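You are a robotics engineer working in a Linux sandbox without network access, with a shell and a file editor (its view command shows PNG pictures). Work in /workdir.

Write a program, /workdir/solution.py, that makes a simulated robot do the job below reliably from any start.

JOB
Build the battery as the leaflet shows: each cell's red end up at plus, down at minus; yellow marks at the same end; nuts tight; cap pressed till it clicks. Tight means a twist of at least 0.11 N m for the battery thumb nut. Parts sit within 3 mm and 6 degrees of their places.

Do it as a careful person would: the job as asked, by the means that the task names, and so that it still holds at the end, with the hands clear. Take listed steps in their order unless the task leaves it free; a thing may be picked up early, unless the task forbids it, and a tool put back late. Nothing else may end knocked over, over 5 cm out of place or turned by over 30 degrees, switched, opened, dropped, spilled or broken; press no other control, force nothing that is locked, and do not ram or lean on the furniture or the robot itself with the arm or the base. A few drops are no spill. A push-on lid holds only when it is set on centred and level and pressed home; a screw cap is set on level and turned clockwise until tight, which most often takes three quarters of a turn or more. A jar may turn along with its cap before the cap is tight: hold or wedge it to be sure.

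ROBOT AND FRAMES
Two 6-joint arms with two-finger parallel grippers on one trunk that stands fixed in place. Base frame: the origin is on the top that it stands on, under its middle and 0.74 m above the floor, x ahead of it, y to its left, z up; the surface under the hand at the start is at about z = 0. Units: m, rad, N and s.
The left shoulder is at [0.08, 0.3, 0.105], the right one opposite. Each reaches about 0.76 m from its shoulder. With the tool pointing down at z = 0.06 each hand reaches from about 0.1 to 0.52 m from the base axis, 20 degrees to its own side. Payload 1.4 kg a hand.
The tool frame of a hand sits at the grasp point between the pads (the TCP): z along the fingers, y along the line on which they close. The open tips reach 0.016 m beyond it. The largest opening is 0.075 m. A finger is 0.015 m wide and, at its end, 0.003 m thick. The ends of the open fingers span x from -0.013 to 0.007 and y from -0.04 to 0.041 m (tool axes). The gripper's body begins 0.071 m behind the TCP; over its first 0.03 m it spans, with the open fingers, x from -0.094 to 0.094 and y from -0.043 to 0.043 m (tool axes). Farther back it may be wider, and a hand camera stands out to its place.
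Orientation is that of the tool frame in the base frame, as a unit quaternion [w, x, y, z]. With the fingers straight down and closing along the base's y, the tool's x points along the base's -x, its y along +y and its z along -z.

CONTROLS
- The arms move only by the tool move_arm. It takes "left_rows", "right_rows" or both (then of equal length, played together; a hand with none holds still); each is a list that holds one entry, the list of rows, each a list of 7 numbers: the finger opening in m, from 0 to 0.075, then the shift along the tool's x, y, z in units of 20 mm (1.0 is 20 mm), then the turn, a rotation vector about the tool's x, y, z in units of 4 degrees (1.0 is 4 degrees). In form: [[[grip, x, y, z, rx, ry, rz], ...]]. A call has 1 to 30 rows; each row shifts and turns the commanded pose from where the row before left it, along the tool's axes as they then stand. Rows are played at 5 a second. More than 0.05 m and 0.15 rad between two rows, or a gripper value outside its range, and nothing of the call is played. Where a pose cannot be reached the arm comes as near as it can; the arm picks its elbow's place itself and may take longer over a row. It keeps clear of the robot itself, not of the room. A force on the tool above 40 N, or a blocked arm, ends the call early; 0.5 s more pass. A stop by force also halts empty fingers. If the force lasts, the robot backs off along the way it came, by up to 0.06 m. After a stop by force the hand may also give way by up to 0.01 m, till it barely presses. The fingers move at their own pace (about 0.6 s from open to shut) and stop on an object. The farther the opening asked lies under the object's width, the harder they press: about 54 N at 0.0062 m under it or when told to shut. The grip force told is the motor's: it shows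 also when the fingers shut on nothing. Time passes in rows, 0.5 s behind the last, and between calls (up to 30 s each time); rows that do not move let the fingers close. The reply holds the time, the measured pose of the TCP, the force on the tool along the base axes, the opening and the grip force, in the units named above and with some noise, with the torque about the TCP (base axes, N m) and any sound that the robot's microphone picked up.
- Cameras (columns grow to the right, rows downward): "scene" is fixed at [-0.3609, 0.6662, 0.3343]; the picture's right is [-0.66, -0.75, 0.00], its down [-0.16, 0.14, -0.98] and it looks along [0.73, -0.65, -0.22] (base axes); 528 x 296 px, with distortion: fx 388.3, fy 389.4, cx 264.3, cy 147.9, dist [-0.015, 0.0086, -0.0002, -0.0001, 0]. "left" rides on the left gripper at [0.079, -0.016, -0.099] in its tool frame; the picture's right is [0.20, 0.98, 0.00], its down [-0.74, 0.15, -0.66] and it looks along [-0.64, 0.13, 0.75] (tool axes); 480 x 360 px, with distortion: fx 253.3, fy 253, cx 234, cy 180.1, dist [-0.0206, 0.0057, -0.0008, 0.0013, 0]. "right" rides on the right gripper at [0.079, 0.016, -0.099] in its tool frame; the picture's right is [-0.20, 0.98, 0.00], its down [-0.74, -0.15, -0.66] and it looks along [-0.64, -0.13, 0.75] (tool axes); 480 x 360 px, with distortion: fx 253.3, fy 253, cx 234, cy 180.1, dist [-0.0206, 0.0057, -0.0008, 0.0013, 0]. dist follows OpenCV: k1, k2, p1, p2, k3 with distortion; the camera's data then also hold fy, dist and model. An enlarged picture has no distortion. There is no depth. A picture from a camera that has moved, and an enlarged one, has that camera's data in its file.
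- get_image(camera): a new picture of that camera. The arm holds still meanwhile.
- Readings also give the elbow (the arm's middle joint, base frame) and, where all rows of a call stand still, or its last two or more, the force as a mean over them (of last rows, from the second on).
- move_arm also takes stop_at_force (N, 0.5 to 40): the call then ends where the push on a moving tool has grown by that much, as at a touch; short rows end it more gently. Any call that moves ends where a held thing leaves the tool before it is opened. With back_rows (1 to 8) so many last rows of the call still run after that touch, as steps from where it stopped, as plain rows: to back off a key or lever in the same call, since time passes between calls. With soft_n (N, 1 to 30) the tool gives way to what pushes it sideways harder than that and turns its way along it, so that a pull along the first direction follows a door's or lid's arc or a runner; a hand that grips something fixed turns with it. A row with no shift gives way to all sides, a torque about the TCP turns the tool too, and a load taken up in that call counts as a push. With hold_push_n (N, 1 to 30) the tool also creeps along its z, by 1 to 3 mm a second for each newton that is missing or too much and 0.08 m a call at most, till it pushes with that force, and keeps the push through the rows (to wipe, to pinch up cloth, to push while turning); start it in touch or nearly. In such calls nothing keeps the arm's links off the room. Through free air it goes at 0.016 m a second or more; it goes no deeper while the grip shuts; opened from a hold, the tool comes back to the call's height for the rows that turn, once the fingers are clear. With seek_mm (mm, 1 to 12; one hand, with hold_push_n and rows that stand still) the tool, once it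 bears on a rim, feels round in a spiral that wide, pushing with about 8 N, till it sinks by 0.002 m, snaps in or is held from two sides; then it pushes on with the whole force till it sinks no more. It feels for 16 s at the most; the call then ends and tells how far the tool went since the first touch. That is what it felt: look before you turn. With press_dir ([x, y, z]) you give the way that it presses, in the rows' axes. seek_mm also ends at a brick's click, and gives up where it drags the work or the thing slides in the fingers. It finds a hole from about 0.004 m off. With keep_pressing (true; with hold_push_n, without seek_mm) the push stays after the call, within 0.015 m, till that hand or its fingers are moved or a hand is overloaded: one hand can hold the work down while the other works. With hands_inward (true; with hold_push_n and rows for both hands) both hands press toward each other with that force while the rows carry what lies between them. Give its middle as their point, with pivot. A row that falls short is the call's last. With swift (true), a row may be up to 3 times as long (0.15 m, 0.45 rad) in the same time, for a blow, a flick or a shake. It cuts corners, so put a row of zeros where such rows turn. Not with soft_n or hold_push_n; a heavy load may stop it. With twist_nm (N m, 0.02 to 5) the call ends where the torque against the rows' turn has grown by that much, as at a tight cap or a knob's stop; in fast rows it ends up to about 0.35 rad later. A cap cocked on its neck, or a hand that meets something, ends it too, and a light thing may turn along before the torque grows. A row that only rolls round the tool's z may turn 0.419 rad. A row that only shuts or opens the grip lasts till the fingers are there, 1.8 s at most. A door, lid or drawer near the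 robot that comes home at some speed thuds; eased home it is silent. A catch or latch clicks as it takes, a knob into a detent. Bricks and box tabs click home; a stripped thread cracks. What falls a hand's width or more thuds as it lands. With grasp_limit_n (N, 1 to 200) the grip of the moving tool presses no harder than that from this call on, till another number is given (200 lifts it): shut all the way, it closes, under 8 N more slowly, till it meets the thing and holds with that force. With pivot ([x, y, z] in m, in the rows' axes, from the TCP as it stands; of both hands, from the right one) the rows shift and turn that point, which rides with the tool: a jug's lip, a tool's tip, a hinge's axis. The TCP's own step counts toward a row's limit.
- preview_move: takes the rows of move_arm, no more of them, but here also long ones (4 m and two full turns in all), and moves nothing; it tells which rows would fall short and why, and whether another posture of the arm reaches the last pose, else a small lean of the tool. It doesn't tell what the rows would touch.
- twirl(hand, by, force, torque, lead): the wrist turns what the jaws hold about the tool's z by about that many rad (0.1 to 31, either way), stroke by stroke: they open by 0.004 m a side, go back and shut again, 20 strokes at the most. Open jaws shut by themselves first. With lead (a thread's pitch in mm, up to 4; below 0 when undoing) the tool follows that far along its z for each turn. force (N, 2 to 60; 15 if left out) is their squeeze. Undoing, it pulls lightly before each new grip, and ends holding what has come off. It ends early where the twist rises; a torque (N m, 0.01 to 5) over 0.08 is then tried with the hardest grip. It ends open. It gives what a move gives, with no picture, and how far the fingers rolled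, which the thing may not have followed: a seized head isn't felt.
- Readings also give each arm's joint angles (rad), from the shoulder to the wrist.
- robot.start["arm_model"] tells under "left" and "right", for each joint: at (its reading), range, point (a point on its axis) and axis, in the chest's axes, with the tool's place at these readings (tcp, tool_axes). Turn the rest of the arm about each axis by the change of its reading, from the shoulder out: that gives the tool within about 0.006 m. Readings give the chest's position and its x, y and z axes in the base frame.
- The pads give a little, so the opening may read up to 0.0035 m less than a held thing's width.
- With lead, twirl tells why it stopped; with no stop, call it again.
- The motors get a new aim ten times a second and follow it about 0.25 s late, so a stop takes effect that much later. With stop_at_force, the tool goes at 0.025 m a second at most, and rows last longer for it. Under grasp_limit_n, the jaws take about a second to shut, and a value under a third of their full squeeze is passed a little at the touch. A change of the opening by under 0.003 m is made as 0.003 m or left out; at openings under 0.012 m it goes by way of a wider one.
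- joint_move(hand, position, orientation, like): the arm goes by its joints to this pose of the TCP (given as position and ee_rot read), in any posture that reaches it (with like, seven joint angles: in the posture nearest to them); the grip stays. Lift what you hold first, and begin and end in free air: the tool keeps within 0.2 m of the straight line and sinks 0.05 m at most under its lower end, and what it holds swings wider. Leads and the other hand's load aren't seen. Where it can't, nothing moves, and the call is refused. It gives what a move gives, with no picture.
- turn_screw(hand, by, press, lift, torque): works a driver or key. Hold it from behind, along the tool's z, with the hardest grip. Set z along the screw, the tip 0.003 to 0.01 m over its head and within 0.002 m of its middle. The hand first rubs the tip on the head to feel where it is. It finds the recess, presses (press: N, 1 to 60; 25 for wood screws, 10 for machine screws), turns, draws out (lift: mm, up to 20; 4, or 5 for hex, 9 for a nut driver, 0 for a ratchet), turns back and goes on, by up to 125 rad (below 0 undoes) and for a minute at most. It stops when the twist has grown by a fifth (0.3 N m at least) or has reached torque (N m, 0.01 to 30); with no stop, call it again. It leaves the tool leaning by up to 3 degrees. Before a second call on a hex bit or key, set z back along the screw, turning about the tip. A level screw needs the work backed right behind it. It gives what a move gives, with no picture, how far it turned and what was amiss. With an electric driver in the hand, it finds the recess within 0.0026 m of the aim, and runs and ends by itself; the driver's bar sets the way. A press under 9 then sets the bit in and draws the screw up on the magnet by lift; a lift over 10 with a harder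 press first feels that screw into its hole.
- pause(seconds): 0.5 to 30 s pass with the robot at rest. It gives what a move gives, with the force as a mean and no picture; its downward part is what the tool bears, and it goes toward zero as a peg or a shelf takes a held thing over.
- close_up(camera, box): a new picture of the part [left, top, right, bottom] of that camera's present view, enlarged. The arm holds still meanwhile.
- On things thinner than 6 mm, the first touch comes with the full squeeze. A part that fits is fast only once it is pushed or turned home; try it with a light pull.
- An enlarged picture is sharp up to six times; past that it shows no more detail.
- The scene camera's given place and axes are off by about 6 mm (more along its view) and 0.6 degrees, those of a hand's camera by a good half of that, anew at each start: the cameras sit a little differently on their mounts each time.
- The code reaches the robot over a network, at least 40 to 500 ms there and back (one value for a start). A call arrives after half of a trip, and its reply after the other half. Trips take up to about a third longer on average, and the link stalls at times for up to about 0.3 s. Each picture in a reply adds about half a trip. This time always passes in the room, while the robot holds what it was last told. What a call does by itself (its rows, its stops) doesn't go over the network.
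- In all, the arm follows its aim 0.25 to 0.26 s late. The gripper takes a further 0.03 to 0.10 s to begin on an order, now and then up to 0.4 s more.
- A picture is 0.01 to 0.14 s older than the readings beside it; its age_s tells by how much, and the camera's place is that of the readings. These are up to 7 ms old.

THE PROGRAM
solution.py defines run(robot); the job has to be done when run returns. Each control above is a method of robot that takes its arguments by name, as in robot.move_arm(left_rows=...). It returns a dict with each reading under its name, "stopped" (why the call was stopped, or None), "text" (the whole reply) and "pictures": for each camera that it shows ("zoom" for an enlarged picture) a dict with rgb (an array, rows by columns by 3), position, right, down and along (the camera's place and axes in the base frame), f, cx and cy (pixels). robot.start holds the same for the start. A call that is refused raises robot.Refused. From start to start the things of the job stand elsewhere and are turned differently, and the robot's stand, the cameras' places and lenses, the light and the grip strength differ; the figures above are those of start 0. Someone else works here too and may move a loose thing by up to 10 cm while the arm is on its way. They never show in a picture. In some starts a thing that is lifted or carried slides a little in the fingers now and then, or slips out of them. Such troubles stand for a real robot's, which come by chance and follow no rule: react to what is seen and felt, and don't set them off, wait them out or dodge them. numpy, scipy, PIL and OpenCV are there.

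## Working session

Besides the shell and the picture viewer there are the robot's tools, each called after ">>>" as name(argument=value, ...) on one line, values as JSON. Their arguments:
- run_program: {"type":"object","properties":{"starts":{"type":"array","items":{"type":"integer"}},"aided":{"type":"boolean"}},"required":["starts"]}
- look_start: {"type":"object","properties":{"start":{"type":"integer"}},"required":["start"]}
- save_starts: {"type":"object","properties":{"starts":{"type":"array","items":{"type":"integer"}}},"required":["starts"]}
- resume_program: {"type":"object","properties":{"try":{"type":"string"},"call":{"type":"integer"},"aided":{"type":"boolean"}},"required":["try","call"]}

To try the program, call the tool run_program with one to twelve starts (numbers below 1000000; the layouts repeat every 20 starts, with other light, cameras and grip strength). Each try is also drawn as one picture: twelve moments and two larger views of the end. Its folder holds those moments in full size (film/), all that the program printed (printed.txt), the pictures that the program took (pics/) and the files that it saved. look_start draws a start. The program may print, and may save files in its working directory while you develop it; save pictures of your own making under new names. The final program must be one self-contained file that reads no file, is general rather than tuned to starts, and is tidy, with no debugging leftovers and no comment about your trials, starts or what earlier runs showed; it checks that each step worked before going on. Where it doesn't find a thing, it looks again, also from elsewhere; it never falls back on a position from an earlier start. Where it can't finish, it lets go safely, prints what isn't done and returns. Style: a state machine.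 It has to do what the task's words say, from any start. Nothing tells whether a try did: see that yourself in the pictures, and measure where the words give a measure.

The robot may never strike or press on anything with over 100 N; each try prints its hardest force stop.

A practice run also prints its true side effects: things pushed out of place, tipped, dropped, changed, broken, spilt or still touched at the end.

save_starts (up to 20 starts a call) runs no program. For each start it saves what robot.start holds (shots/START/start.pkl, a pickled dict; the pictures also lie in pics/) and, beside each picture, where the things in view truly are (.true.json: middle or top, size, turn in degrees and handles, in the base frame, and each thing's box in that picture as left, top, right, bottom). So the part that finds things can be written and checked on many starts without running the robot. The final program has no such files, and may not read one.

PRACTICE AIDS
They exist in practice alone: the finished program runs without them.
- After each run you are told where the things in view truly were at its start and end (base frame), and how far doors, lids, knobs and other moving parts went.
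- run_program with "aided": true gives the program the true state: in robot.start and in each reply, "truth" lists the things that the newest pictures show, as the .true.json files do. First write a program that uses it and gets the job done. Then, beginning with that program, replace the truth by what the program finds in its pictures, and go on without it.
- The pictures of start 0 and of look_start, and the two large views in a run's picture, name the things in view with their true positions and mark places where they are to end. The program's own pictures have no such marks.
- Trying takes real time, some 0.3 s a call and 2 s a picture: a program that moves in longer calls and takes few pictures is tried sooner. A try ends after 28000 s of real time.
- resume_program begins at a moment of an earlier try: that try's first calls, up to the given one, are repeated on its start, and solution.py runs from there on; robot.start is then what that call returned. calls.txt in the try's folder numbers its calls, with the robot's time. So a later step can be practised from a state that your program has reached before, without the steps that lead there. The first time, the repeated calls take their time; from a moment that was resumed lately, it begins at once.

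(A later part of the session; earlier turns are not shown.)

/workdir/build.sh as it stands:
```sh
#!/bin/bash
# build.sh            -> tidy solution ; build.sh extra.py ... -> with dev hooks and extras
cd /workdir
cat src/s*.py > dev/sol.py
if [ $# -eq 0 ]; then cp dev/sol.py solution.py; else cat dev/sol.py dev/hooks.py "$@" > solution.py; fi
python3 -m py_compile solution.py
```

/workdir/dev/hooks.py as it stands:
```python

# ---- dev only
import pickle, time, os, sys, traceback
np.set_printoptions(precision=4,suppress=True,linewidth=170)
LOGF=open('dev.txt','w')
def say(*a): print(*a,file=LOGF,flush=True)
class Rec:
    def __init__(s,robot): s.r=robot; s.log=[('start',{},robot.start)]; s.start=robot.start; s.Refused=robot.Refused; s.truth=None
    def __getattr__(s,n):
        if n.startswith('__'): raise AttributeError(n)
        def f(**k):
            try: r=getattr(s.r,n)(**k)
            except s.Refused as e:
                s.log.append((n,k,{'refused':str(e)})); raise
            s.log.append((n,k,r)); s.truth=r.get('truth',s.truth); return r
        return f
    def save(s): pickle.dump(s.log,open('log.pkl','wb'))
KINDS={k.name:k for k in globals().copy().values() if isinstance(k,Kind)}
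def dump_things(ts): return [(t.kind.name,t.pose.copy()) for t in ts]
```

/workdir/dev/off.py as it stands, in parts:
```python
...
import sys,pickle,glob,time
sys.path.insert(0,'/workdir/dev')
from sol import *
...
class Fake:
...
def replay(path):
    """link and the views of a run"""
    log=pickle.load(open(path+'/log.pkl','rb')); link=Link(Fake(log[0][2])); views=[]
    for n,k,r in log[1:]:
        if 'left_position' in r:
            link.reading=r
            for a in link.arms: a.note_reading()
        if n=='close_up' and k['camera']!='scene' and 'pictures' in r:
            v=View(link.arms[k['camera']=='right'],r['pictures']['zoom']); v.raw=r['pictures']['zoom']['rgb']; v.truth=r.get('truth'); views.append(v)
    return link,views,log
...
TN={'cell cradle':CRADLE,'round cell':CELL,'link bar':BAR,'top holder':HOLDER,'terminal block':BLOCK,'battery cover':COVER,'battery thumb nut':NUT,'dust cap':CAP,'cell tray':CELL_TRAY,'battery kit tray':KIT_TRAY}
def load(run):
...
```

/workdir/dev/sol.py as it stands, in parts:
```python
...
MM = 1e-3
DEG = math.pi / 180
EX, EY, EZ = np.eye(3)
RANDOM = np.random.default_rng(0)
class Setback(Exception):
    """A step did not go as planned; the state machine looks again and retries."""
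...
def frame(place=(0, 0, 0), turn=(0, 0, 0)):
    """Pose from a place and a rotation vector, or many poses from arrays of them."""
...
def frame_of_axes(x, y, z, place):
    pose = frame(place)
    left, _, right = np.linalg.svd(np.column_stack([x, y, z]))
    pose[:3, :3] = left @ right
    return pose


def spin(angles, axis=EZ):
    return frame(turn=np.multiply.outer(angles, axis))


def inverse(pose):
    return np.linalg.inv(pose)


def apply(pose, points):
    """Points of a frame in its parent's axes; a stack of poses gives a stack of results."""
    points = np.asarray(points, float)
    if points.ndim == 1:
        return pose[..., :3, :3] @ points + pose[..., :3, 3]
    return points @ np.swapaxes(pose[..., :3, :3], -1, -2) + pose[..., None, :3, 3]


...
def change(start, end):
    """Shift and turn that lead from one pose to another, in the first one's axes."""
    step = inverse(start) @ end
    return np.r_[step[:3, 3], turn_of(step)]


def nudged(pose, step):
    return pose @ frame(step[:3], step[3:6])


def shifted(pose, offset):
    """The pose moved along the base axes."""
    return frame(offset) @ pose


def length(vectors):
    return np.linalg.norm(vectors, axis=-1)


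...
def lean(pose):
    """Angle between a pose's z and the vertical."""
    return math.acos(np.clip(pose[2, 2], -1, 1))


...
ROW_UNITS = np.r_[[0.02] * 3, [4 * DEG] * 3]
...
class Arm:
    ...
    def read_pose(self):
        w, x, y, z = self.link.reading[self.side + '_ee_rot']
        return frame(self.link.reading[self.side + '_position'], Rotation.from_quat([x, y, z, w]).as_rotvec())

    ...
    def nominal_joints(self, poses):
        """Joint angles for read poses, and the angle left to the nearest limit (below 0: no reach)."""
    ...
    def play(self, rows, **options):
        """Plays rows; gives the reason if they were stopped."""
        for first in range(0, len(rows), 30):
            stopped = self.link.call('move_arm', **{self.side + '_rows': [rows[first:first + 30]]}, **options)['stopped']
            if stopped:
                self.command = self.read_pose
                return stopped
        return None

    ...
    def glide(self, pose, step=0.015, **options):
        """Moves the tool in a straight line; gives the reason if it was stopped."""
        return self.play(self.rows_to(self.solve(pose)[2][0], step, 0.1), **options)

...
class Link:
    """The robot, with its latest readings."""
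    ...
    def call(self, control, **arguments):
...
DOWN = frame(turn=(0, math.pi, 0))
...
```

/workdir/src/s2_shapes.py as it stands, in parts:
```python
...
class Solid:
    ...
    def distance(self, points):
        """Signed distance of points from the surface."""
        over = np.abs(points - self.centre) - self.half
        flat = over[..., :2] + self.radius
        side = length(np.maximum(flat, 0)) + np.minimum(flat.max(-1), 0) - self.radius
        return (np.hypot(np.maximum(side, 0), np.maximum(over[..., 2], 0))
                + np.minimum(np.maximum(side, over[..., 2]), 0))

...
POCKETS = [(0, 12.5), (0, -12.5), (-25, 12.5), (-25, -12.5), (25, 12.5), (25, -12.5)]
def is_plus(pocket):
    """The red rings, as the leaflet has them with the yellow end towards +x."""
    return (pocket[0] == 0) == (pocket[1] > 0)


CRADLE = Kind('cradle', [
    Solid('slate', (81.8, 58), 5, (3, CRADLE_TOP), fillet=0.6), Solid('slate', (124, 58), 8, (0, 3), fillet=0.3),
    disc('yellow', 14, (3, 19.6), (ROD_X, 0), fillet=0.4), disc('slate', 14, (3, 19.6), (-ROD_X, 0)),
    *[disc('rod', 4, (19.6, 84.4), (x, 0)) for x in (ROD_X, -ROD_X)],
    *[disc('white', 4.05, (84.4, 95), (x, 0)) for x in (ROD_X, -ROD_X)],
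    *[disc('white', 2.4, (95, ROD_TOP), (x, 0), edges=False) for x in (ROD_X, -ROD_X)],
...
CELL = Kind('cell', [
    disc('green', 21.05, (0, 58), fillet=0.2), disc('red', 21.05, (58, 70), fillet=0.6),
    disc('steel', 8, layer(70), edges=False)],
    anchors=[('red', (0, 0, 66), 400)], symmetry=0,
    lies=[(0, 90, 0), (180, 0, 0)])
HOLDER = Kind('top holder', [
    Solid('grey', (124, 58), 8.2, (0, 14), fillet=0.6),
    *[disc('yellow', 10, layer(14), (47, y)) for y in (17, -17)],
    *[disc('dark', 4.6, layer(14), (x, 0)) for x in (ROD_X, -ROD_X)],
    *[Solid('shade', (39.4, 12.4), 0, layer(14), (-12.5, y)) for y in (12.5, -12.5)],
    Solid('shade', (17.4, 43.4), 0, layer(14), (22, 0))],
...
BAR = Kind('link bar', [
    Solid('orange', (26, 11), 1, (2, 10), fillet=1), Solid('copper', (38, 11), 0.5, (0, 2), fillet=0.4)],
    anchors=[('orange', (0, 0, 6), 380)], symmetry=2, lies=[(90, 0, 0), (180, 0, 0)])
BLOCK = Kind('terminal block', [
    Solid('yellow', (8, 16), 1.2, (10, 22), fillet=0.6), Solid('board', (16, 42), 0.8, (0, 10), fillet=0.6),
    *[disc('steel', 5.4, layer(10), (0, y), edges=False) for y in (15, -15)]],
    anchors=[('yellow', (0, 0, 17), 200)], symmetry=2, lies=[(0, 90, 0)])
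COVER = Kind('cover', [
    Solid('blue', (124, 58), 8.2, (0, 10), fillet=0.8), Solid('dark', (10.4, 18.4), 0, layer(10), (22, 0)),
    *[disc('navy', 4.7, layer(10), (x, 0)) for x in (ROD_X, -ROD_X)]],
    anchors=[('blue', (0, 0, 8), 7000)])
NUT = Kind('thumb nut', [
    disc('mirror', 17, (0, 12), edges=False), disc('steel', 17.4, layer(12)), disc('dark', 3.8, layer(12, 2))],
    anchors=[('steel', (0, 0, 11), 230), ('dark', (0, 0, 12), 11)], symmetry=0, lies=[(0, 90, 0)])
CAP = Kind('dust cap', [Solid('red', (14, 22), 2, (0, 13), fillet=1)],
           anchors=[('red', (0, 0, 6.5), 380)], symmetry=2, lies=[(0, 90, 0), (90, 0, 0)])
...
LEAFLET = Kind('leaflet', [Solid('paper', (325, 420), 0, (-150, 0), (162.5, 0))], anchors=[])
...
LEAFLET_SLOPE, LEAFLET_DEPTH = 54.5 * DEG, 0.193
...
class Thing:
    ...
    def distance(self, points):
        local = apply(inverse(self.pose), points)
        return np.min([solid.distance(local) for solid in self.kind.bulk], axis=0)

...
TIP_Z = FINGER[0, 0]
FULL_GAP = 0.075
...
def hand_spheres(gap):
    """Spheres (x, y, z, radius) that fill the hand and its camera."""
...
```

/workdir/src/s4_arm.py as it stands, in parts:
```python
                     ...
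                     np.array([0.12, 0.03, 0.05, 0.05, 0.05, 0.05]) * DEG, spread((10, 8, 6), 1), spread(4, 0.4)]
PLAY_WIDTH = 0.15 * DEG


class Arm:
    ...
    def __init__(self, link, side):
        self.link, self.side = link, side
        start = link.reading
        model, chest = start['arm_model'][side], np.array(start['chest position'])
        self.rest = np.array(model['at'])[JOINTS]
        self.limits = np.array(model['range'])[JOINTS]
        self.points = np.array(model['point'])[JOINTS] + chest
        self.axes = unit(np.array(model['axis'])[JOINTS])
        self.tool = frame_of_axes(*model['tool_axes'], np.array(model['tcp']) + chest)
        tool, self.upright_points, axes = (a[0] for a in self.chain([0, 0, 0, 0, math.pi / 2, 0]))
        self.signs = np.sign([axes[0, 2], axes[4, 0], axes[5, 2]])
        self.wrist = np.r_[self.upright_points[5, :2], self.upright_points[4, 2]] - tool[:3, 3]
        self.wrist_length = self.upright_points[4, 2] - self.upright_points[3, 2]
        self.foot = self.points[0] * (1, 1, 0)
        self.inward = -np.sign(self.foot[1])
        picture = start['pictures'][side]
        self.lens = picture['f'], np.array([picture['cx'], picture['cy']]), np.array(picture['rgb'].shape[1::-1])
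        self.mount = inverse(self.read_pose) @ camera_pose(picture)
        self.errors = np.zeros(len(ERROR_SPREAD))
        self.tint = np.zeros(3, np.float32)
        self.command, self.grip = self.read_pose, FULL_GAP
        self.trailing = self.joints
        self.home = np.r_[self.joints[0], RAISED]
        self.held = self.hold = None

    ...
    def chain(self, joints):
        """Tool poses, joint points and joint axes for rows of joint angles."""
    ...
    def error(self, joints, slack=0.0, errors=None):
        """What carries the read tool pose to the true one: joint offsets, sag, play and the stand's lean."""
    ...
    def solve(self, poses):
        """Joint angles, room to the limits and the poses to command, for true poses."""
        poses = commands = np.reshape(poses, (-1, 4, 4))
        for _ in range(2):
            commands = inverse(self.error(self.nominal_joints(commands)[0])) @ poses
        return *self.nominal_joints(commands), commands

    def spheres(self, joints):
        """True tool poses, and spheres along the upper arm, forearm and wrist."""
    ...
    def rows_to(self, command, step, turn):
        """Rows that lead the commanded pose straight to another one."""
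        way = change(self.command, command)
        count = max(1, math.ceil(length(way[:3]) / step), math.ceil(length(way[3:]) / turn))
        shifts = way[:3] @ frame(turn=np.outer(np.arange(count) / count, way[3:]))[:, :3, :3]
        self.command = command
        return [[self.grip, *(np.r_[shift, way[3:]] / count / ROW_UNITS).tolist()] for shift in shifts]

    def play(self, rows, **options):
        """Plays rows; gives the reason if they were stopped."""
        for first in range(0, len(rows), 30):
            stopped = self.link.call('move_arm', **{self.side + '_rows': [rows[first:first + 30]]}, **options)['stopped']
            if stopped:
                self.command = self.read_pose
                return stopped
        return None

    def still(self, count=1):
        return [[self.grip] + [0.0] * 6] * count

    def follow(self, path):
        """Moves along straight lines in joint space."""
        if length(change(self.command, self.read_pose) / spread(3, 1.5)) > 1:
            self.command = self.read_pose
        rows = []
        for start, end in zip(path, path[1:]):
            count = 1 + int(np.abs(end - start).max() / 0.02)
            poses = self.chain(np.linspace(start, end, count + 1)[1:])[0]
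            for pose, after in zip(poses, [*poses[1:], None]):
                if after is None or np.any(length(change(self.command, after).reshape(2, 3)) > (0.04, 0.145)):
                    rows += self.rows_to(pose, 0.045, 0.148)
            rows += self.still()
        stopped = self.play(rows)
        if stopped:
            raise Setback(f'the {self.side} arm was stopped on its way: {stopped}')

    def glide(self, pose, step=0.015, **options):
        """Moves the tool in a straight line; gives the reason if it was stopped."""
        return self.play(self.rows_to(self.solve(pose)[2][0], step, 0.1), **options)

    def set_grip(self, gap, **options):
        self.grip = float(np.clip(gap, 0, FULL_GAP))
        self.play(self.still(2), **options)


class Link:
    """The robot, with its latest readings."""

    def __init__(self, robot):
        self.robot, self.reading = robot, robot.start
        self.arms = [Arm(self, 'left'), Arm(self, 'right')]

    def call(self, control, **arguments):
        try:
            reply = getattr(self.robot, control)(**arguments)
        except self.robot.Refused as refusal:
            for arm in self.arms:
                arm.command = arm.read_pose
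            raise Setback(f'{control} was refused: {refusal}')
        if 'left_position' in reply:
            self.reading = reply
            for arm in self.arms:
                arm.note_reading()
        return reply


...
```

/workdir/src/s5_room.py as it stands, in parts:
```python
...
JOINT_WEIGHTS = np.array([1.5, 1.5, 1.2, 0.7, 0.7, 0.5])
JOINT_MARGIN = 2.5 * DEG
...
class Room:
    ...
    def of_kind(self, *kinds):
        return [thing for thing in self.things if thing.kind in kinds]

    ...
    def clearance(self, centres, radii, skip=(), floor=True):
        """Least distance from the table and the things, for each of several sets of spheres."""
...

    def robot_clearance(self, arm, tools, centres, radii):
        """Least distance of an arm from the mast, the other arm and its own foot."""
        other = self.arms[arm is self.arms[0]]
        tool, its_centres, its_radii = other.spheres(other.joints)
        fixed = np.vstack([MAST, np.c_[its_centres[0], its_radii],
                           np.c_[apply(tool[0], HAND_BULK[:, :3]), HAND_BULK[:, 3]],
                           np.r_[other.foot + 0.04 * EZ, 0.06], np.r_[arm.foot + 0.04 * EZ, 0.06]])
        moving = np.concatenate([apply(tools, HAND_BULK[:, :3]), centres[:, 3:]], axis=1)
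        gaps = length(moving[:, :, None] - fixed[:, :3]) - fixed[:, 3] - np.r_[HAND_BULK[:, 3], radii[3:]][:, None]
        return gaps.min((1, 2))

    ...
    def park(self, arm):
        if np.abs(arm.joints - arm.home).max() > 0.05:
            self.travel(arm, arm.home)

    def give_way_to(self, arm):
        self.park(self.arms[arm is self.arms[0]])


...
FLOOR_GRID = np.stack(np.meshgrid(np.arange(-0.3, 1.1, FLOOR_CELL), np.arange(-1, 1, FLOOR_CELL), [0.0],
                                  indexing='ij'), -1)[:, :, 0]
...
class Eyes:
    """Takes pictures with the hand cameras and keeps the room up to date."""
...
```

View /workdir/tmp/a.png

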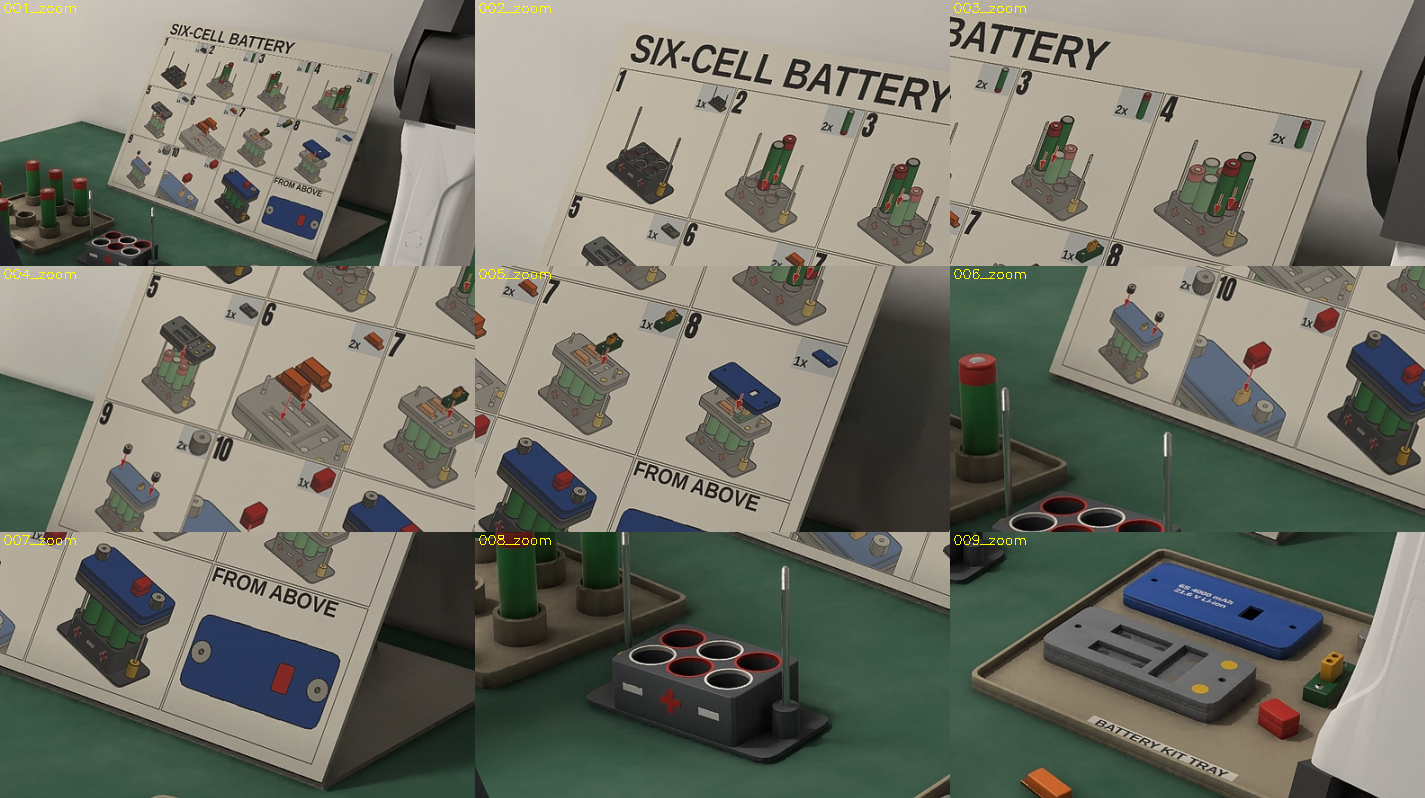

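```bash
cd /workdir && cat > tmp/j1.py <<'E'
import sys; sys.path.insert(0,'/workdir/dev')
from off import *
for run in sys.argv[1:]:
    log=pickle.load(open(f'/workdir/runs/{run}/log.pkl','rb')); link=Link(Fake(log[0][2]))
    cmd={a.side:a.read_pose for a in link.arms}; R={a.side:[] for a in link.arms}
    for n,k,r in log[1:]:
        if 'left_position' not in r: continue
        link.reading=r
        if n!='move_arm': continue
        for a in link.arms:
            rows=k.get(a.side+'_rows')
            if not rows: continue
            qs=[a.nominal_joints(cmd[a.side][None])[0][0]]
            for row in rows[0]:
                cmd[a.side]=nudged(cmd[a.side],np.array(row[1:])*ROW_UNITS); qs.append(a.nominal_joints(cmd[a.side][None])[0][0])
            qs=np.array(qs); d=np.diff(qs,axis=0); d=d[np.abs(d).max(1)>1e-6]
            if len(d)==0: continue
            if r['stopped']: print('stopped',r['stopped']); cmd[a.side]=a.read_pose; continue
            R[a.side].append(np.r_[(qs[-1]-a.joints)/DEG,d[-1]/DEG,change(a.read_pose,cmd[a.side])[:3]/MM, (a.nominal_joints(a.read_pose[None])[0][0]-a.joints)/DEG])
    for s,v in R.items():
        v=np.array(v); print(run,s,len(v),'pos rms',v[:,12:15].std(0).round(2),v[:,12:15].mean(0).round(2),'ik',v[:,15:].std(0).round(3))
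        for j in range(6):
            p=v[v[:,6+j]>.3,j]; m=v[v[:,6+j]<-.3,j]
            print('   j%d +%.3f±%.3f  -%.3f±%.3f'%(j+1,p.mean(),p.std(),-m.mean(),m.std()),end='')
            if j%3==2: print()
r=log[-2][2]; print([ (k,v) for k,v in r.items() if k not in('pictures','truth','text')][:30]); print(r['text'][:600])
E
python3 tmp/j1.py 009_start5 009_start16
```

```text
009_start5 left 29 pos rms [0.9  0.99 1.17] [0.4  0.26 0.17] ik [0.079 0.068 0.064 0.053 0.074 0.084]
   j1 +0.097±0.406  -0.353±0.222   j2 +0.071±0.222  -0.245±0.211   j3 +0.404±0.269  -0.131±0.261
   j4 +0.029±0.182  -0.272±0.286   j5 +0.143±0.358  -0.296±0.191   j6 +-0.127±0.344  -0.318±0.288
009_start5 right 30 pos rms [1.28 1.14 0.99] [0.3  0.73 0.01] ik [0.088 0.062 0.054 0.046 0.096 0.094]
   j1 +0.278±0.348  --0.386±0.462   j2 +0.124±0.213  -0.119±0.202   j3 +0.158±0.262  -0.233±0.299
   j4 +0.062±0.274  -0.202±0.288   j5 +0.249±0.147  --0.102±0.313   j6 +0.691±0.415  --0.198±0.432
009_start16 left 19 pos rms [0.95 1.36 1.15] [0.49 0.32 0.44] ik [0.06  0.074 0.085 0.077 0.053 0.077]
   j1 +0.165±0.136  -0.337±0.218   j2 +0.204±0.306  -0.177±0.279   j3 +0.252±0.113  -0.175±0.441
   j4 +0.074±0.127  -0.275±0.175   j5 +0.196±0.144  -0.282±0.163   j6 +0.096±0.206  -0.284±0.167
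009_start16 right 32 pos rms [1.41 1.23 1.11] [ 0.31  0.08 -0.23] ik [0.063 0.069 0.063 0.063 0.071 0.079]
   j1 +0.013±0.212  -0.376±0.169   j2 +0.321±0.227  -0.243±0.193   j3 +0.225±0.202  -0.412±0.361
   j4 +0.311±0.289  -0.122±0.262   j5 +0.288±0.177  -0.227±0.133   j6 +0.033±0.292  -0.389±0.218
[('stopped', None), ('t', 174.0), ('left_position', [0.2102, 0.2702, 0.2178]), ('left_ee_rot', [0.172, 0.093, 0.981, -0.02]), ('left_contact_force', [-0.3, 0.0, -0.9]), ('left_torque', [0.03, 0.0, -0.02]), ('left_finger_gap', 0.0751), ('left_grip_force', 0.1), ('left_joint angles', [0.187, -0.504, 0.0, 1.808, 1.492, 1.562, 0.0]), ('left_elbow', [-0.0461, 0.32, 0.3363]), ('right_position', [0.1851, 0.0217, 0.2339]), ('right_ee_rot', [-0.388, 0.894, -0.217, 0.051]), ('right_contact_force', [0.6, 0.8, 0.0]), ('right_torque', [-0.01, -0.01, -0.02]), ('right_finger_gap', 0.0751), ('right_grip_force', 0.0), ('right_joint angles', [1.389, -0.339, 0.0, 1.948, 0.735, 1.705, -1.333]), ('right_elbow', [0.0481, -0.366, 0.354]), ("right joints allow a turn about the tool's z of", [3.491, -0.698]), ('chest position', [0.0, 0.0002, 0.105]), ('chest axes', [[1.0, 0.0, 0.0], [0.0, 1.0, 0.0], [0.0, 0.0, 1.0]])]
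t: 174.0
left_position: [0.2102, 0.2702, 0.2178]
left_ee_rot: [0.172, 0.093, 0.981, -0.02]
left_contact_force: [-0.3, 0.0, -0.9]
left_torque: [0.03, 0.0, -0.02]
left_finger_gap: 0.0751
left_grip_force: 0.1
left_joint angles: [0.187, -0.504, 0.0, 1.808, 1.492, 1.562, 0.0]
left_elbow: [-0.0461, 0.32, 0.3363]
right_position: [0.1851, 0.0217, 0.2339]
right_ee_rot: [-0.388, 0.894, -0.217, 0.051]
right_contact_force: [0.6, 0.8, 0.0]
right_torque: [-0.01, -0.01, -0.02]
right_finger_gap: 0.0751
right_grip_force: 0.0
right_joint angles: [1.389, -0.339, 0.0, 1.948, 0.735, 1.705, -1.333]
right_elbow: [0.
```

```bash
cd /workdir && cat > dev/e6.py <<'E'
def run(robot):
    robot=Rec(robot)
    try:
        link=Link(robot); a=link.arms[0]
        goal=frame((0.30,0.2,0.135))@spin(0.5)@DOWN
        a.glide(shifted(a.pose,(-0.05,0,0.025))); a.glide(goal)
        def err(): return (a.read_pose[:3,3]-goal[:3,3])/MM
        say('arrive',err(),link.reading['t']); link.call('pause',seconds=3); say('pause',err())
        for ax in range(3):
            c=0; o=[]
            for s in [1]*7+[-1]*14+[1]*7:
                c+=s*0.4; a.glide(shifted(goal,np.eye(3)[ax]*c*MM)); o.append((c,*err()))
            say('axis',ax); 
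            for r in np.array(o).T: say(' '.join('%4.1f'%v for v in r))
        for k in range(3):
            a.glide(shifted(goal,(0,0,0.01))); o=[]
            for z in (5,0,-5,-10,-15):
                a.glide(shifted(goal,(0,0,z*MM)),**[{},dict(stop_at_force=5),dict(stop_at_force=2)][k]); o.append(err()-(0,0,z))
                say(k,z,o[-1].round(1),link.reading['left_contact_force'],link.reading['stopped'],link.reading['t'])
    except Exception: say(traceback.format_exc()); print('FAILED')
    finally: robot.save()
E
./build.sh dev/e6.py
```

```text
(no output)
```

>>> run_program(starts=[5])

```text
start 5: the program ran to its end; ended at 88 s after 105 calls; force stops 0; side effects: none; picture: runs/010_start5/film.png
truly, at the start (base frame, m): cell cradle middle [0.295, 0.123, 0.048], turned -22.0 degrees; round cell middle [0.238, 0.408, 0.039], turned 106.0 degrees; round cell middle [0.348, 0.384, 0.039], turned 123.0 degrees; round cell middle [0.242, 0.343, 0.039], turned 129.0 degrees; round cell middle [0.332, 0.345, 0.039], turned -90.0 degrees; round cell middle [0.248, 0.298, 0.039], turned -112.0 degrees; round cell middle [0.332, 0.288, 0.039], turned -90.0 degrees; link bar middle [0.142, -0.229, 0.005], turned 21.0 degrees; link bar middle [0.268, -0.198, 0.009], turned -90.0 degrees; top holder middle [0.272, -0.08, 0.011], turned -90.0 degrees; terminal block middle [0.322, -0.178, 0.015], turned -90.0 degrees; battery cover middle [0.362, -0.08, 0.009], turned -90.0 degrees; battery thumb nut middle [0.38, -0.178, 0.01], turned -90.0 degrees; battery thumb nut middle [0.419, -0.265, 0.008], turned 15.0 degrees; dust cap middle [0.382, -0.229, 0.011], turned 81.0 degrees; cell tray middle [0.294, 0.345, 0.01], turned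 -90.0 degrees
truly, at the end (base frame, m): cell cradle middle [0.295, 0.123, 0.048], turned -22.0 degrees; round cell middle [0.238, 0.408, 0.039], turned 106.0 degrees; round cell middle [0.348, 0.384, 0.039], turned 123.0 degrees; round cell middle [0.242, 0.343, 0.039], turned 129.0 degrees; round cell middle [0.332, 0.345, 0.039], turned -90.0 degrees; round cell middle [0.248, 0.298, 0.039], turned -112.0 degrees; round cell middle [0.332, 0.288, 0.039], turned -90.0 degrees; link bar middle [0.142, -0.229, 0.005], turned 21.0 degrees; link bar middle [0.268, -0.198, 0.009], turned -90.0 degrees; top holder middle [0.272, -0.08, 0.011], turned -90.0 degrees; terminal block middle [0.322, -0.178, 0.015], turned -90.0 degrees; battery cover middle [0.362, -0.08, 0.009], turned -90.0 degrees; battery thumb nut middle [0.38, -0.178, 0.01], turned -90.0 degrees; battery thumb nut middle [0.419, -0.265, 0.008], turned 15.0 degrees; dust cap middle [0.382, -0.229, 0.011], turned 81.0 degrees; cell tray middle [0.294, 0.345, 0.01], turned -90.0 degrees
```

```bash
cd /workdir && cat runs/010_start5/dev.txt
```

```text
arrive [ 1.3 -0.2  0.4] 3.5
pause [1.2 0.1 0.5]
axis 0
 0.4  0.8  1.2  1.6  2.0  2.4  2.8  2.4  2.0  1.6  1.2  0.8  0.4  0.0 -0.4 -0.8 -1.2 -1.6 -2.0 -2.4 -2.8 -2.4 -2.0 -1.6 -1.2 -0.8 -0.4 -0.0
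 1.2  1.4  1.3  1.3  1.4  2.5  2.0  2.1  2.1  2.0  2.0  1.8  1.7 -0.1  0.1 -0.1  0.1 -0.9 -1.0 -1.6 -1.6 -1.6 -1.4 -1.4 -1.1 -1.2 -1.2 -0.5
 0.1  0.4  0.4  0.4  0.2  1.4  0.8  0.8  0.7  0.8  0.8  0.6  0.6  0.4  0.3  0.4  0.2  0.4  0.4 -0.2 -0.2 -0.2 -0.1 -0.1  0.3  0.2  0.2  0.5
 0.5  0.3  0.3  0.3  0.3 -0.3 -0.1 -0.1 -0.1 -0.1 -0.1 -0.2 -0.2 -0.9 -0.4  0.3  0.0 -0.3 -0.3  0.3  0.2  0.3  0.1  0.2  0.1  0.1  0.1  0.0
axis 1
 0.4  0.8  1.2  1.6  2.0  2.4  2.8  2.4  2.0  1.6  1.2  0.8  0.4  0.0 -0.4 -0.8 -1.2 -1.6 -2.0 -2.4 -2.8 -2.4 -2.0 -1.6 -1.2 -0.8 -0.4 -0.0
-0.8 -0.8 -0.6 -0.5 -0.5 -0.5 -0.5 -0.5 -0.5 -0.6 -0.6 -0.6 -0.6 -0.6 -0.2 -0.5 -0.4 -0.4 -0.2 -0.2  0.1 -0.1 -0.1 -0.1  0.0  0.0  0.4  0.3
 0.1  0.0  0.6  0.9  1.3  1.3  1.3  1.3  1.3  1.0  1.1  1.1  0.2  0.2 -0.2 -0.4 -0.5 -0.5 -1.7 -1.7 -2.2 -2.5 -2.5 -2.5 -2.1 -2.1 -1.2 -1.5
 0.1  0.1  0.1  0.1  0.2  0.2  0.3  0.3  0.3  0.3  0.3  0.3  0.4  0.3  0.1  0.2  0.2  0.2 -0.3 -0.3 -0.1 -0.1 -0.1 -0.1  0.0 -0.1 -0.1 -0.1
axis 2
 0.4  0.8  1.2  1.6  2.0  2.4  2.8  2.4  2.0  1.6  1.2  0.8  0.4  0.0 -0.4 -0.8 -1.2 -1.6 -2.0 -2.4 -2.8 -2.4 -2.0 -1.6 -1.2 -0.8 -0.4 -0.0
 0.3 -0.2 -0.2 -0.2 -0.4 -0.3  0.1  0.4  0.4  0.6  0.6  0.7  0.5  0.4  0.4  0.4  0.4 -0.1 -0.1  0.5  0.0  0.0 -0.3 -0.3 -0.3 -0.6 -0.1 -0.2
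-1.5 -0.6 -0.6 -0.6 -0.6 -0.6 -1.5 -0.8 -0.8 -0.7 -0.7 -0.6 -0.6 -0.6 -0.6 -0.6 -0.6 -0.3 -0.3 -0.6 -0.7 -0.7 -0.5 -0.6 -0.6 -0.4 -0.2 -0.6
-0.1  0.3  0.3  0.3  0.8  0.8  1.9  2.2  2.3  2.3  2.0  2.0  0.6  0.6  0.6  0.6  0.6 -0.8 -0.8 -1.5 -1.7 -1.8 -1.6 -1.7 -1.7 -1.6 -0.8 -0.8
0 5 [ 0.5 -0.1  1.1] [0.9, -0.4, 0.9] None 73.0
0 0 [-0.1 -0.2  1.2] [1.3, -1.0, 0.7] None 73.8
0 -5 [ 0.3 -0.5  1.7] [0.1, -0.9, 0.3] None 74.5
0 -10 [ 0.4 -0.4  2.1] [1.0, 0.2, 1.5] None 75.3
0 -15 [ 0.5 -0.5  1.6] [0.4, -0.3, 0.3] None 76.1
1 5 [ 0.1 -0.4  2.7] [-0.6, -0.3, -0.8] stopped in row 1 (left hand): the force on the tool changed by as much as was asked; the commanded pose now lies on the row's line, as far along as the tool got 78.1
1 0 [-0.1 -0.9  7.7] [-1.6, 0.0, -0.6] stopped in row 1 (left hand): the force on the tool changed by as much as was asked; the commanded pose now lies on the row's line, as far along as the tool got 79.1
1 -5 [ 0.1 -0.4 12.1] [-0.8, -0.5, -1.2] stopped in row 1 (left hand): the force on the tool changed by as much as was asked; the commanded pose now lies on the row's line, as far along as the tool got 80.0
1 -10 [-0.4 -0.6 16.3] [-4.8, 0.4, -2.8] stopped in row 1 (left hand): the force on the tool changed by as much as was asked; the commanded pose now lies on the row's line, as far along as the tool got 80.9
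1 -15 [ 1.1 -0.5 19. ] [-1.0, 0.5, -1.2] stopped in row 2 (left hand): the force on the tool changed by as much as was asked; the commanded pose now lies on the row's line, as far along as the tool got 82.1
2 5 [-0.9  0.2  2.6] [-0.2, -0.3, -0.4] stopped in row 1 (left hand): the force on the tool changed by as much as was asked; the commanded pose now lies on the row's line, as far along as the tool got 83.9
2 0 [-1.4  0.2  6.7] [-0.1, -0.4, -0.6] stopped in row 1 (left hand): the force on the tool changed by as much as was asked; the commanded pose now lies on the row's line, as far along as the tool got 84.8
2 -5 [-1.   0.1 10.1] [0.9, 0.0, -1.0] stopped in row 1 (left hand): the force on the tool changed by as much as was asked; the commanded pose now lies on the row's line, as far along as the tool got 85.7
2 -10 [-1.1  0.1 13.3] [-0.3, -0.3, -0.3] stopped in row 2 (left hand): the force on the tool changed by as much as was asked; the commanded pose now lies on the row's line, as far along as the tool got 86.7
2 -15 [-0.9  0.9 17.2] [-2.4, 0.0, -2.1] stopped in row 1 (left hand): the force on the tool changed by as much as was asked; the commanded pose now lies on the row's line, as far along as the tool got 87.7
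```

```bash
cd /workdir && python3 - <<'E'
import re
s=open('src/s4_arm.py').read()
a=s.index("    def play(self, rows, **options):"); b=s.index("class Link:")
s=s[:a]+'''    def play(self, rows, **options):
        """Plays rows; gives the reason if they were stopped."""
        for first in range(0, len(rows), 30):
            batch = {self.side + '_rows': [rows[first:first + 30]]}
            stopped = self.link.call('move_arm', **batch, **options)['stopped']
            if stopped or 'hold_push_n' in options:
                self.command = self.read_pose
            if stopped:
                return stopped
        return None

    def still(self, count=1):
        return [[self.grip] + [0.0] * 6] * count

    def take_up_lag(self):
        """In free air the command lies no farther from the readings than friction explains."""
        (aim, read), _ = self.nominal_joints(np.array([self.command, self.read_pose]))
        self.command = self.chain(read + np.clip(aim - read, -LAG, LAG))[0][0]

    def follow(self, path):
        """Moves along straight lines in joint space."""
        self.take_up_lag()
        rows = []
        for start, end in zip(path, path[1:]):
            count = 1 + int(np.abs(end - start).max() / 0.02)
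            poses = self.chain(np.linspace(start, end, count + 1)[1:])[0]
            for pose, after in zip(poses, [*poses[1:], None]):
                if after is None or np.any(length(change(self.command, after).reshape(2, 3)) > (0.04, 0.145)):
                    rows += self.rows_to(pose, 0.045, 0.148)
            rows += self.still()
        stopped = self.play(rows)
        if stopped:
            raise Setback(f'the {self.side} arm was stopped on its way: {stopped}')
        self.take_up_lag()

    def glide(self, pose, step=0.01, **options):
        """Moves the tool in a straight line, leading each joint by its lag; gives the reason if it was stopped."""
        (goal,), (room,), _ = self.solve(pose)
        if room < 0:
            raise Setback(f'the {self.side} arm cannot reach far enough')
        ahead = np.clip(2 * (goal - self.nominal_joints(self.read_pose[None])[0][0]), -LAG, LAG)
        return self.play(self.rows_to(self.chain(goal + ahead)[0][0], step, 0.08), **options)

    def settle(self, pose, tolerance=0.6 * MM, tries=4):
        """Brings the tool to a pose in free air, as closely as friction allows."""
        for _ in range(tries):
            stopped = self.glide(pose)
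            if stopped:
                raise Setback(f'the {self.side} arm was stopped: {stopped}')
            miss = length(self.pose[:3, 3] - pose[:3, 3])
            if miss > 5 * MM:
                raise Setback(f'the {self.side} hand has met something')
            self.take_up_lag()
            if miss < tolerance:
                return

    def set_grip(self, gap, **options):
        self.grip = float(np.clip(gap, 0, FULL_GAP))
        self.play(self.still(2), **options)


'''+s[b:]
s=s.replace("PLAY_WIDTH = 0.15 * DEG\n","PLAY_WIDTH = 0.15 * DEG\nLAG = 0.2 * DEG\n")
s=s.replace("        self.inward = -np.sign(self.foot[1])\n","")
open('src/s4_arm.py','w').write(s)

s=open('src/s5_room.py').read()
s=s.replace('''    def robot_clearance(self, arm, tools, centres, radii):
        """Least distance of an arm from the mast, the other arm and its own foot."""
        other = self.arms[arm is self.arms[0]]
        tool, its_centres, its_radii = other.spheres(other.joints)''','''    def other(self, arm):
        return self.arms[arm is self.arms[0]]

    def robot_clearance(self, arm, tools, centres, radii, parked=False):
        """Least distance of an arm from the mast, its own foot and the other arm, as it is or parked."""
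        other = self.other(arm)
        tool, its_centres, its_radii = other.spheres(other.home if parked else other.joints)''')
s=s.replace("        self.park(self.arms[arm is self.arms[0]])","        self.park(self.other(arm))")
open('src/s5_room.py','w').write(s)
E
cat > src/s6_plan.py <<'E'
# ---------------------------------------------------------------------------------------------
# Planning how to hold a thing, and where to set it down for a new hold

STEEPEST = 62 * DEG
BACK_OFF = 0.03
LIFT = 0.028
REGRASP_COST = 10


class Grips:
    """The ways to hold a kind of thing: tool poses in its frame, with their widths and costs.

    Each spot gives a height on the thing's z, the axis that the fingers close along, the side
    that the hand comes from, the width held and a cost.
    """

    def __init__(self, kind, *spots):
        rows = []
        for height, closing, side, width, cost in spots:
            hand = hand_spheres((width + 3) * MM)
            for angle in np.arange(-90, 91, 15) * DEG:
                z = -side * spin(angle, closing)[:3, 2]
                for y in (closing, -closing):
                    for bite, extra in ((4.5 * MM, 0), (2 * MM, 1.5)):
                        pose = frame_of_axes(np.cross(y, z), y, z, height * MM * EZ - (TIP_Z - bite) * z)
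                        if np.all(Thing(kind, frame()).distance(apply(pose, hand[:, :3])) > hand[:, 3]):
                            rows.append((pose, width * MM, cost + extra))
        self.poses, self.widths, self.costs = (np.array(column) for column in zip(*rows))
        self.spins = spin(np.arange(0, 360, 360 / (kind.symmetry or 24)) * DEG)


GRIPS = {kind: Grips(kind, *spots) for kind, spots in {
    CRADLE: [(28, EY, 1, 58, 0)],
    CELL: [(63.5, EY, 1, 21, 0), (6.5, EY, -1, 21, 0)],
    HOLDER: [(9, EY, 1, 58, 0)],
    COVER: [(8, EY, 1, 58, 0)],
    BAR: [(8.5, EY, 1, 11, 0), (9, EX, 1, 26, 1)],
    BLOCK: [(17.5, EX, 1, 8, 0), (17.5, EY, 1, 16, 1), (8, EX, 1, 16, 0.5), (8, EY, 1, 42, 1)],
    NUT: [(7.5, EY, 1, 17.4, 0), (10, EY, 1, 17.4, 1)],
    CAP: [(9, EX, 1, 14, 0), (9, EY, 1, 22, 0.5)]}.items()}


def backed_off(tool, distance=BACK_OFF):
    return tool @ frame(-distance * EZ)


class Place:
    """Where a hand takes a thing or lets go of it.

    The thing gets there by the offsets, the last one first.  The hand may lean by up to the
    given angle there, and opens by one of the margins on each side.
    """

    def __init__(self, pose, cost=0.0, offsets=(LIFT * EZ,), steepest=STEEPEST, margins=(6 * MM, 3.5 * MM)):
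        self.pose, self.cost, self.offsets, self.steepest, self.margins = pose, cost, offsets, steepest, margins


class Stance:
    """An arm's tool pose and opening at a place."""

    def __init__(self, place, arm, tool, width, margin):
        self.place, self.arm, self.tool, self.width = place, arm, tool, width
        self.opening = min(width + 2 * margin, FULL_GAP)


class Planner:
    """Searches the graph of places and holds for the way that takes a thing to its goal."""

    def __init__(self, room, eyes):
        self.room, self.eyes, self.arms = room, eyes, room.arms

    def relays(self, thing, count=50):
        """Free places on the table where the thing could be set down."""
        table = cv2.blur(self.eyes.green, (15, 15))
        reach = np.array([length(FLOOR_GRID - arm.foot) for arm in self.arms])
        good = (table > 0.3) & (reach.min(0) > 0.16) & (reach.min(0) < 0.42) & (FLOOR_GRID[..., 0] > 0.08)
        spots, odds = FLOOR_GRID[good], np.where(reach.max(0) < 0.45, 5.0, 1.0)[good]
        places = []
        for number, rest in enumerate(thing.kind.rests if len(spots) else []):
            chosen = spots[RANDOM.choice(len(spots), 6 * count, p=odds / odds.sum())]
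            poses = frame(chosen) @ spin(RANDOM.uniform(0, 2 * math.pi, len(chosen))) @ rest
            gaps = self.room.clearance(apply(poses, thing.kind.hull), 0.0, [thing], floor=False)
            costs = REGRASP_COST + (number > 0) + 150 * np.maximum(0.03 - gaps, 0)
            places += [Place(poses[k], costs[k]) for k in np.argsort(costs, kind='stable')[:count] if gaps[k] > 0.012]
        return places

    def rate(self, arm, thing, place, tools, width):
        """The best of some tool poses at a place, and what its nearness to limits and things costs."""
        ways = [tools, backed_off(tools, BACK_OFF if place.steepest == STEEPEST else 0.01)]
        ways += [shifted(tools, offset) for offset in place.offsets]
        joints, room, _ = arm.solve(np.concatenate(ways))
        poses, centres, radii = arm.spheres(joints)
        bulk = np.minimum(self.room.clearance(centres[:, 1:], radii[1:], [thing]),
                          self.room.robot_clearance(arm, poses, centres, radii, parked=True))
        room, bulk = (values.reshape(len(ways), -1).min(0) for values in (room, bulk))
        best = np.inf, None
        for number, margin in enumerate(place.margins):
            hand = hand_spheres(min(width + 2 * margin, FULL_GAP))
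            points = apply(poses, hand[:, :3])
            slack = 0.03 * np.maximum(length(hand[:, :3] - TIP_Z * EZ) - 0.02, 0)
            gaps = self.room.clearance(points, hand[:, 3] + slack, [thing]).reshape(len(ways), -1).min(0)
            costs = number + 0.7 * np.maximum(3 - gaps / MM, 0) + 0.15 * np.maximum(12 - room / DEG, 0)
            costs += 0.3 * length((joints[:len(tools)] - arm.home) * JOINT_WEIGHTS)
            costs[(gaps < 1.2 * MM) | (room < JOINT_MARGIN) | (bulk < 5 * MM)] = np.inf
            if costs.min() < best[0]:
                best = costs.min(), Stance(place, arm, tools[costs.argmin()], width, margin)
        return best

    def search(self, thing, places, holder):
        """Stances along the cheapest way from the first place, or from the hand that holds it, to the last."""
        grips = GRIPS[thing.kind]
        holds = [(arm, k) for arm in self.arms for k in range(len(grips.poses))]
        poses, widths, prices = grips.poses, grips.widths, grips.costs
        if holder:
            holds.append((holder, len(poses)))
            poses, widths = np.r_[poses, [inverse(holder.hold)]], np.r_[widths, holder.width]
            prices = np.r_[prices, 0]
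        nodes = {hold: len(places) + k for k, hold in enumerate(holds)}
        costs = np.full((len(places) + len(holds),) * 2, np.inf)
        turned = (grips.spins[:, None] @ poses).reshape(-1, 4, 4)
        candidates = {}
        for number, place in enumerate(places):
            rise = place.pose[2, :3] @ turned[:, :3, :3]
            level = np.abs(rise[:, 1]) < max(0.14, np.abs(rise[:, 1]).min() + 0.01, 1.2 * abs(np.sin(2 * lean(place.pose))) / 2)
            usable = np.flatnonzero(level & (-rise[:, 2] > math.cos(place.steepest)))
            if not len(usable):
                continue
            tools, grip = place.pose @ turned[usable], usable % len(poses)
            price = prices[grip] + 2 * (1 + rise[usable, 2]) + 3 * np.abs(rise[usable, 1]) + place.cost / 2 + 0.5
            for arm in self.arms:
                near = arm.nominal_joints(inverse(arm.error(arm.home)) @ tools)[1] > -JOINT_MARGIN
                for k in np.unique(grip[near]):
                    if (arm, k) in nodes:
                        edge, own = (number, nodes[arm, k]), near & (grip == k)
                        costs[edge] = costs[edge[::-1]] = price[own].min()
                        candidates[edge] = arm, thing, place, tools[own], widths[k]
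        start, stances = len(costs) - 1 if holder else 0, {}
        for _ in range(600):
            distances, previous = dijkstra(costs, indices=len(places) - 1, return_predecessors=True)
            if np.isinf(distances[start]):
                break
            path = [start]
            while path[-1] != len(places) - 1:
                path.append(previous[path[-1]])
            edges = [(min(pair), max(pair)) for pair in zip(path, path[1:])]
            if all(edge in stances for edge in edges):
                return [stances[edge] for edge in edges]
            for edge in set(edges) - set(stances):
                extra, stances[edge] = self.rate(*candidates[edge])
                costs[edge] = costs[edge[::-1]] = costs[edge] + extra
        return None

    def plan(self, thing, goal):
        """Stances that take a thing to its goal, from where it lies or from the hand that holds it."""
        holder = next((arm for arm in self.arms if arm.held is thing), None)
        first = [] if holder else [Place(thing.pose)]
        for count in (0, 40, 120):
            way = self.search(thing, first + (self.relays(thing, count) if count else []) + [goal], holder)
            if way:
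                return way
        raise Setback(f'no way was found to bring the {thing.kind.name} to its place')
E
cat > tmp/g1.py <<'E'
import sys; sys.path.insert(0,'/workdir/dev')
from off import *
import json
def layout(n):
    T={}
    for f in glob.glob(f'/workdir/shots/{n}/**/*.true.json',recursive=True):
        d=json.load(open(f))
        for t in (d if isinstance(d,list) else d.get('things',d.get('truth'))): T[t['name'],tuple(np.round(t['centre'],3))]=t
    link=Link(Fake(pickle.load(open(f'/workdir/shots/{n}/start.pkl','rb')))); room=Room(link.arms); eyes=Eyes(link,room); room.doubt=.005
    for t in T.values():
        if t['name'] not in TN: continue
        k=TN[t['name']]; R=spin(t['yaw']*DEG)
        if t.get('tilt',0)>60: R=R@frame(turn=(0,math.pi/2,0))
        room.things.append(Thing(k,frame(t['centre'])@R@frame(-k.middle)))
    if not room.of_kind(CRADLE): room.things.append(Thing(CRADLE,frame((.3,.12,0))))
    stand=frame((.53,-.03,0),(0,0,45*DEG)) if n in(16,18) else frame((.55,.1,0))
    room.screens=[Thing(LEAFLET, stand @ frame(-LEAFLET_DEPTH / 2 * EX, -LEAFLET_SLOPE * EY))]
    eyes.green=np.ones(FLOOR_GRID.shape[:2],np.float32)
    return link,room,eyes
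if __name__=='__main__':
  print({k.name:len(g.poses) for k,g in GRIPS.items()})
  for n in map(int,sys.argv[1:]):
    link,room,eyes=layout(n); P=Planner(room,eyes); C=room.of_kind(CRADLE)[0].pose; s=f'{n}: '
    def go(t,pose,offs):
        global s
        t0=time.time()
        try: w=P.plan(t,Place(C@pose,0,offs,8*DEG,(2*MM,))); s+=' '.join('%s%.0f'%(x.arm.side[0],180-lean(x.tool)/DEG) for x in w)
        except Setback: s+='NONE'
        s+=' (%.1f)|'%(time.time()-t0); t.pose=C@pose
    cells=room.of_kind(CELL)
    for t,p in zip(cells,POCKETS):
        go(t,frame(np.r_[p,17 if is_plus(p) else 87]*MM,(0 if is_plus(p) else math.pi,0,0)),[.02*EZ,.025*EZ+C[:3,1]*np.sign(p[1])*.02]); t.pose=shifted(t.pose,-.014*EZ)
    for k,p in ((HOLDER,(0,0,66)),(BAR,(-12.5,12.5,78)),(BAR,(-12.5,-12.5,78)),(BLOCK,(22,0,72)),(COVER,(0,0,80)),(NUT,(52,0,90)),(NUT,(-52,0,90)),(CAP,(22,0,90))):
        ts=[t for t in room.of_kind(k) if t.pose[2,3]<.03]
        if ts: s+=k.name.split()[-1]+' '; go(ts[0],frame(np.array(p)*MM),[((102-p[2]) if k in(HOLDER,COVER,NUT) else 12)*MM*EZ])
    print(s,flush=True)
E
./build.sh && python3 tmp/g1.py 5 9 16 18
```

```text
{'cradle': 30, 'cell': 104, 'top holder': 52, 'cover': 52, 'link bar': 82, 'terminal block': 170, 'thumb nut': 104, 'dust cap': 104}
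5: l0 l0 (0.1)|l60 l30 r30 r60 l0 l0 (6.1)|l45 l45 r45 r45 l0 l0 (6.1)|l0 l0 (0.1)|l45 l45 r45 r45 l0 l0 (6.3)|l0 l0 (0.1)|holder l0 l0 (0.0)|bar r15 r15 l0 l0 (1.0)|bar r0 r0 l0 l0 (2.3)|block r0 r0 l0 l0 (1.8)|cover r0 r0 l0 l0 (0.7)|nut r0 r0 l0 l0 (6.5)|nut r0 r0 l0 l0 (4.6)|cap r0 r0 l0 l0 (1.7)|
9: l0 l0 (0.1)|l45 l45 l0 l0 (3.6)|l60 l30 l30 l60 l0 l0 (6.7)|l0 l0 (0.1)|r60 r30 r30 r60 l0 l0 (8.8)|l0 l0 (0.1)|holder r0 r0 l0 l0 (0.6)|bar r0 r0 (0.1)|block r0 r0 l0 l0 (1.9)|cover r0 r0 l0 l0 (0.5)|nut r0 r0 l0 l0 (3.9)|cap r0 r0 l0 l0 (2.6)|
16: r0 r0 (0.1)|l60 l30 r30 r60 r0 r0 (7.2)|l60 l30 r45 r45 r0 r0 (7.1)|r0 r0 (0.1)|r60 r30 r30 r60 r0 r0 (9.8)|r0 r0 (0.1)|holder r0 r0 r0 r0 (0.3)|bar r0 r0 (0.1)|bar r0 r0 (0.1)|block r30 r30 r0 r0 (1.3)|cover r15 r15 r0 r0 (0.3)|nut NONE (2.3)|nut r30 r30 r0 r0 (2.7)|cap r0 r0 (0.1)|
18: r0 r0 (0.1)|l60 l30 l30 l60 r0 r0 (4.3)|r60 r30 r30 r60 r0 r0 (5.3)|r0 r0 (0.1)|l60 l30 l30 l60 r0 r0 (4.5)|r0 r0 (0.1)|holder r0 r0 (0.0)|bar r0 r0 (0.0)|bar r0 r0 (0.0)|block r45 r45 r0 r0 (1.9)|cover r15 r15 r0 r0 (0.3)|nut r15 r15 r0 r0 (4.6)|nut r45 r45 r0 r0 (2.8)|cap r0 r0 (0.0)|
```

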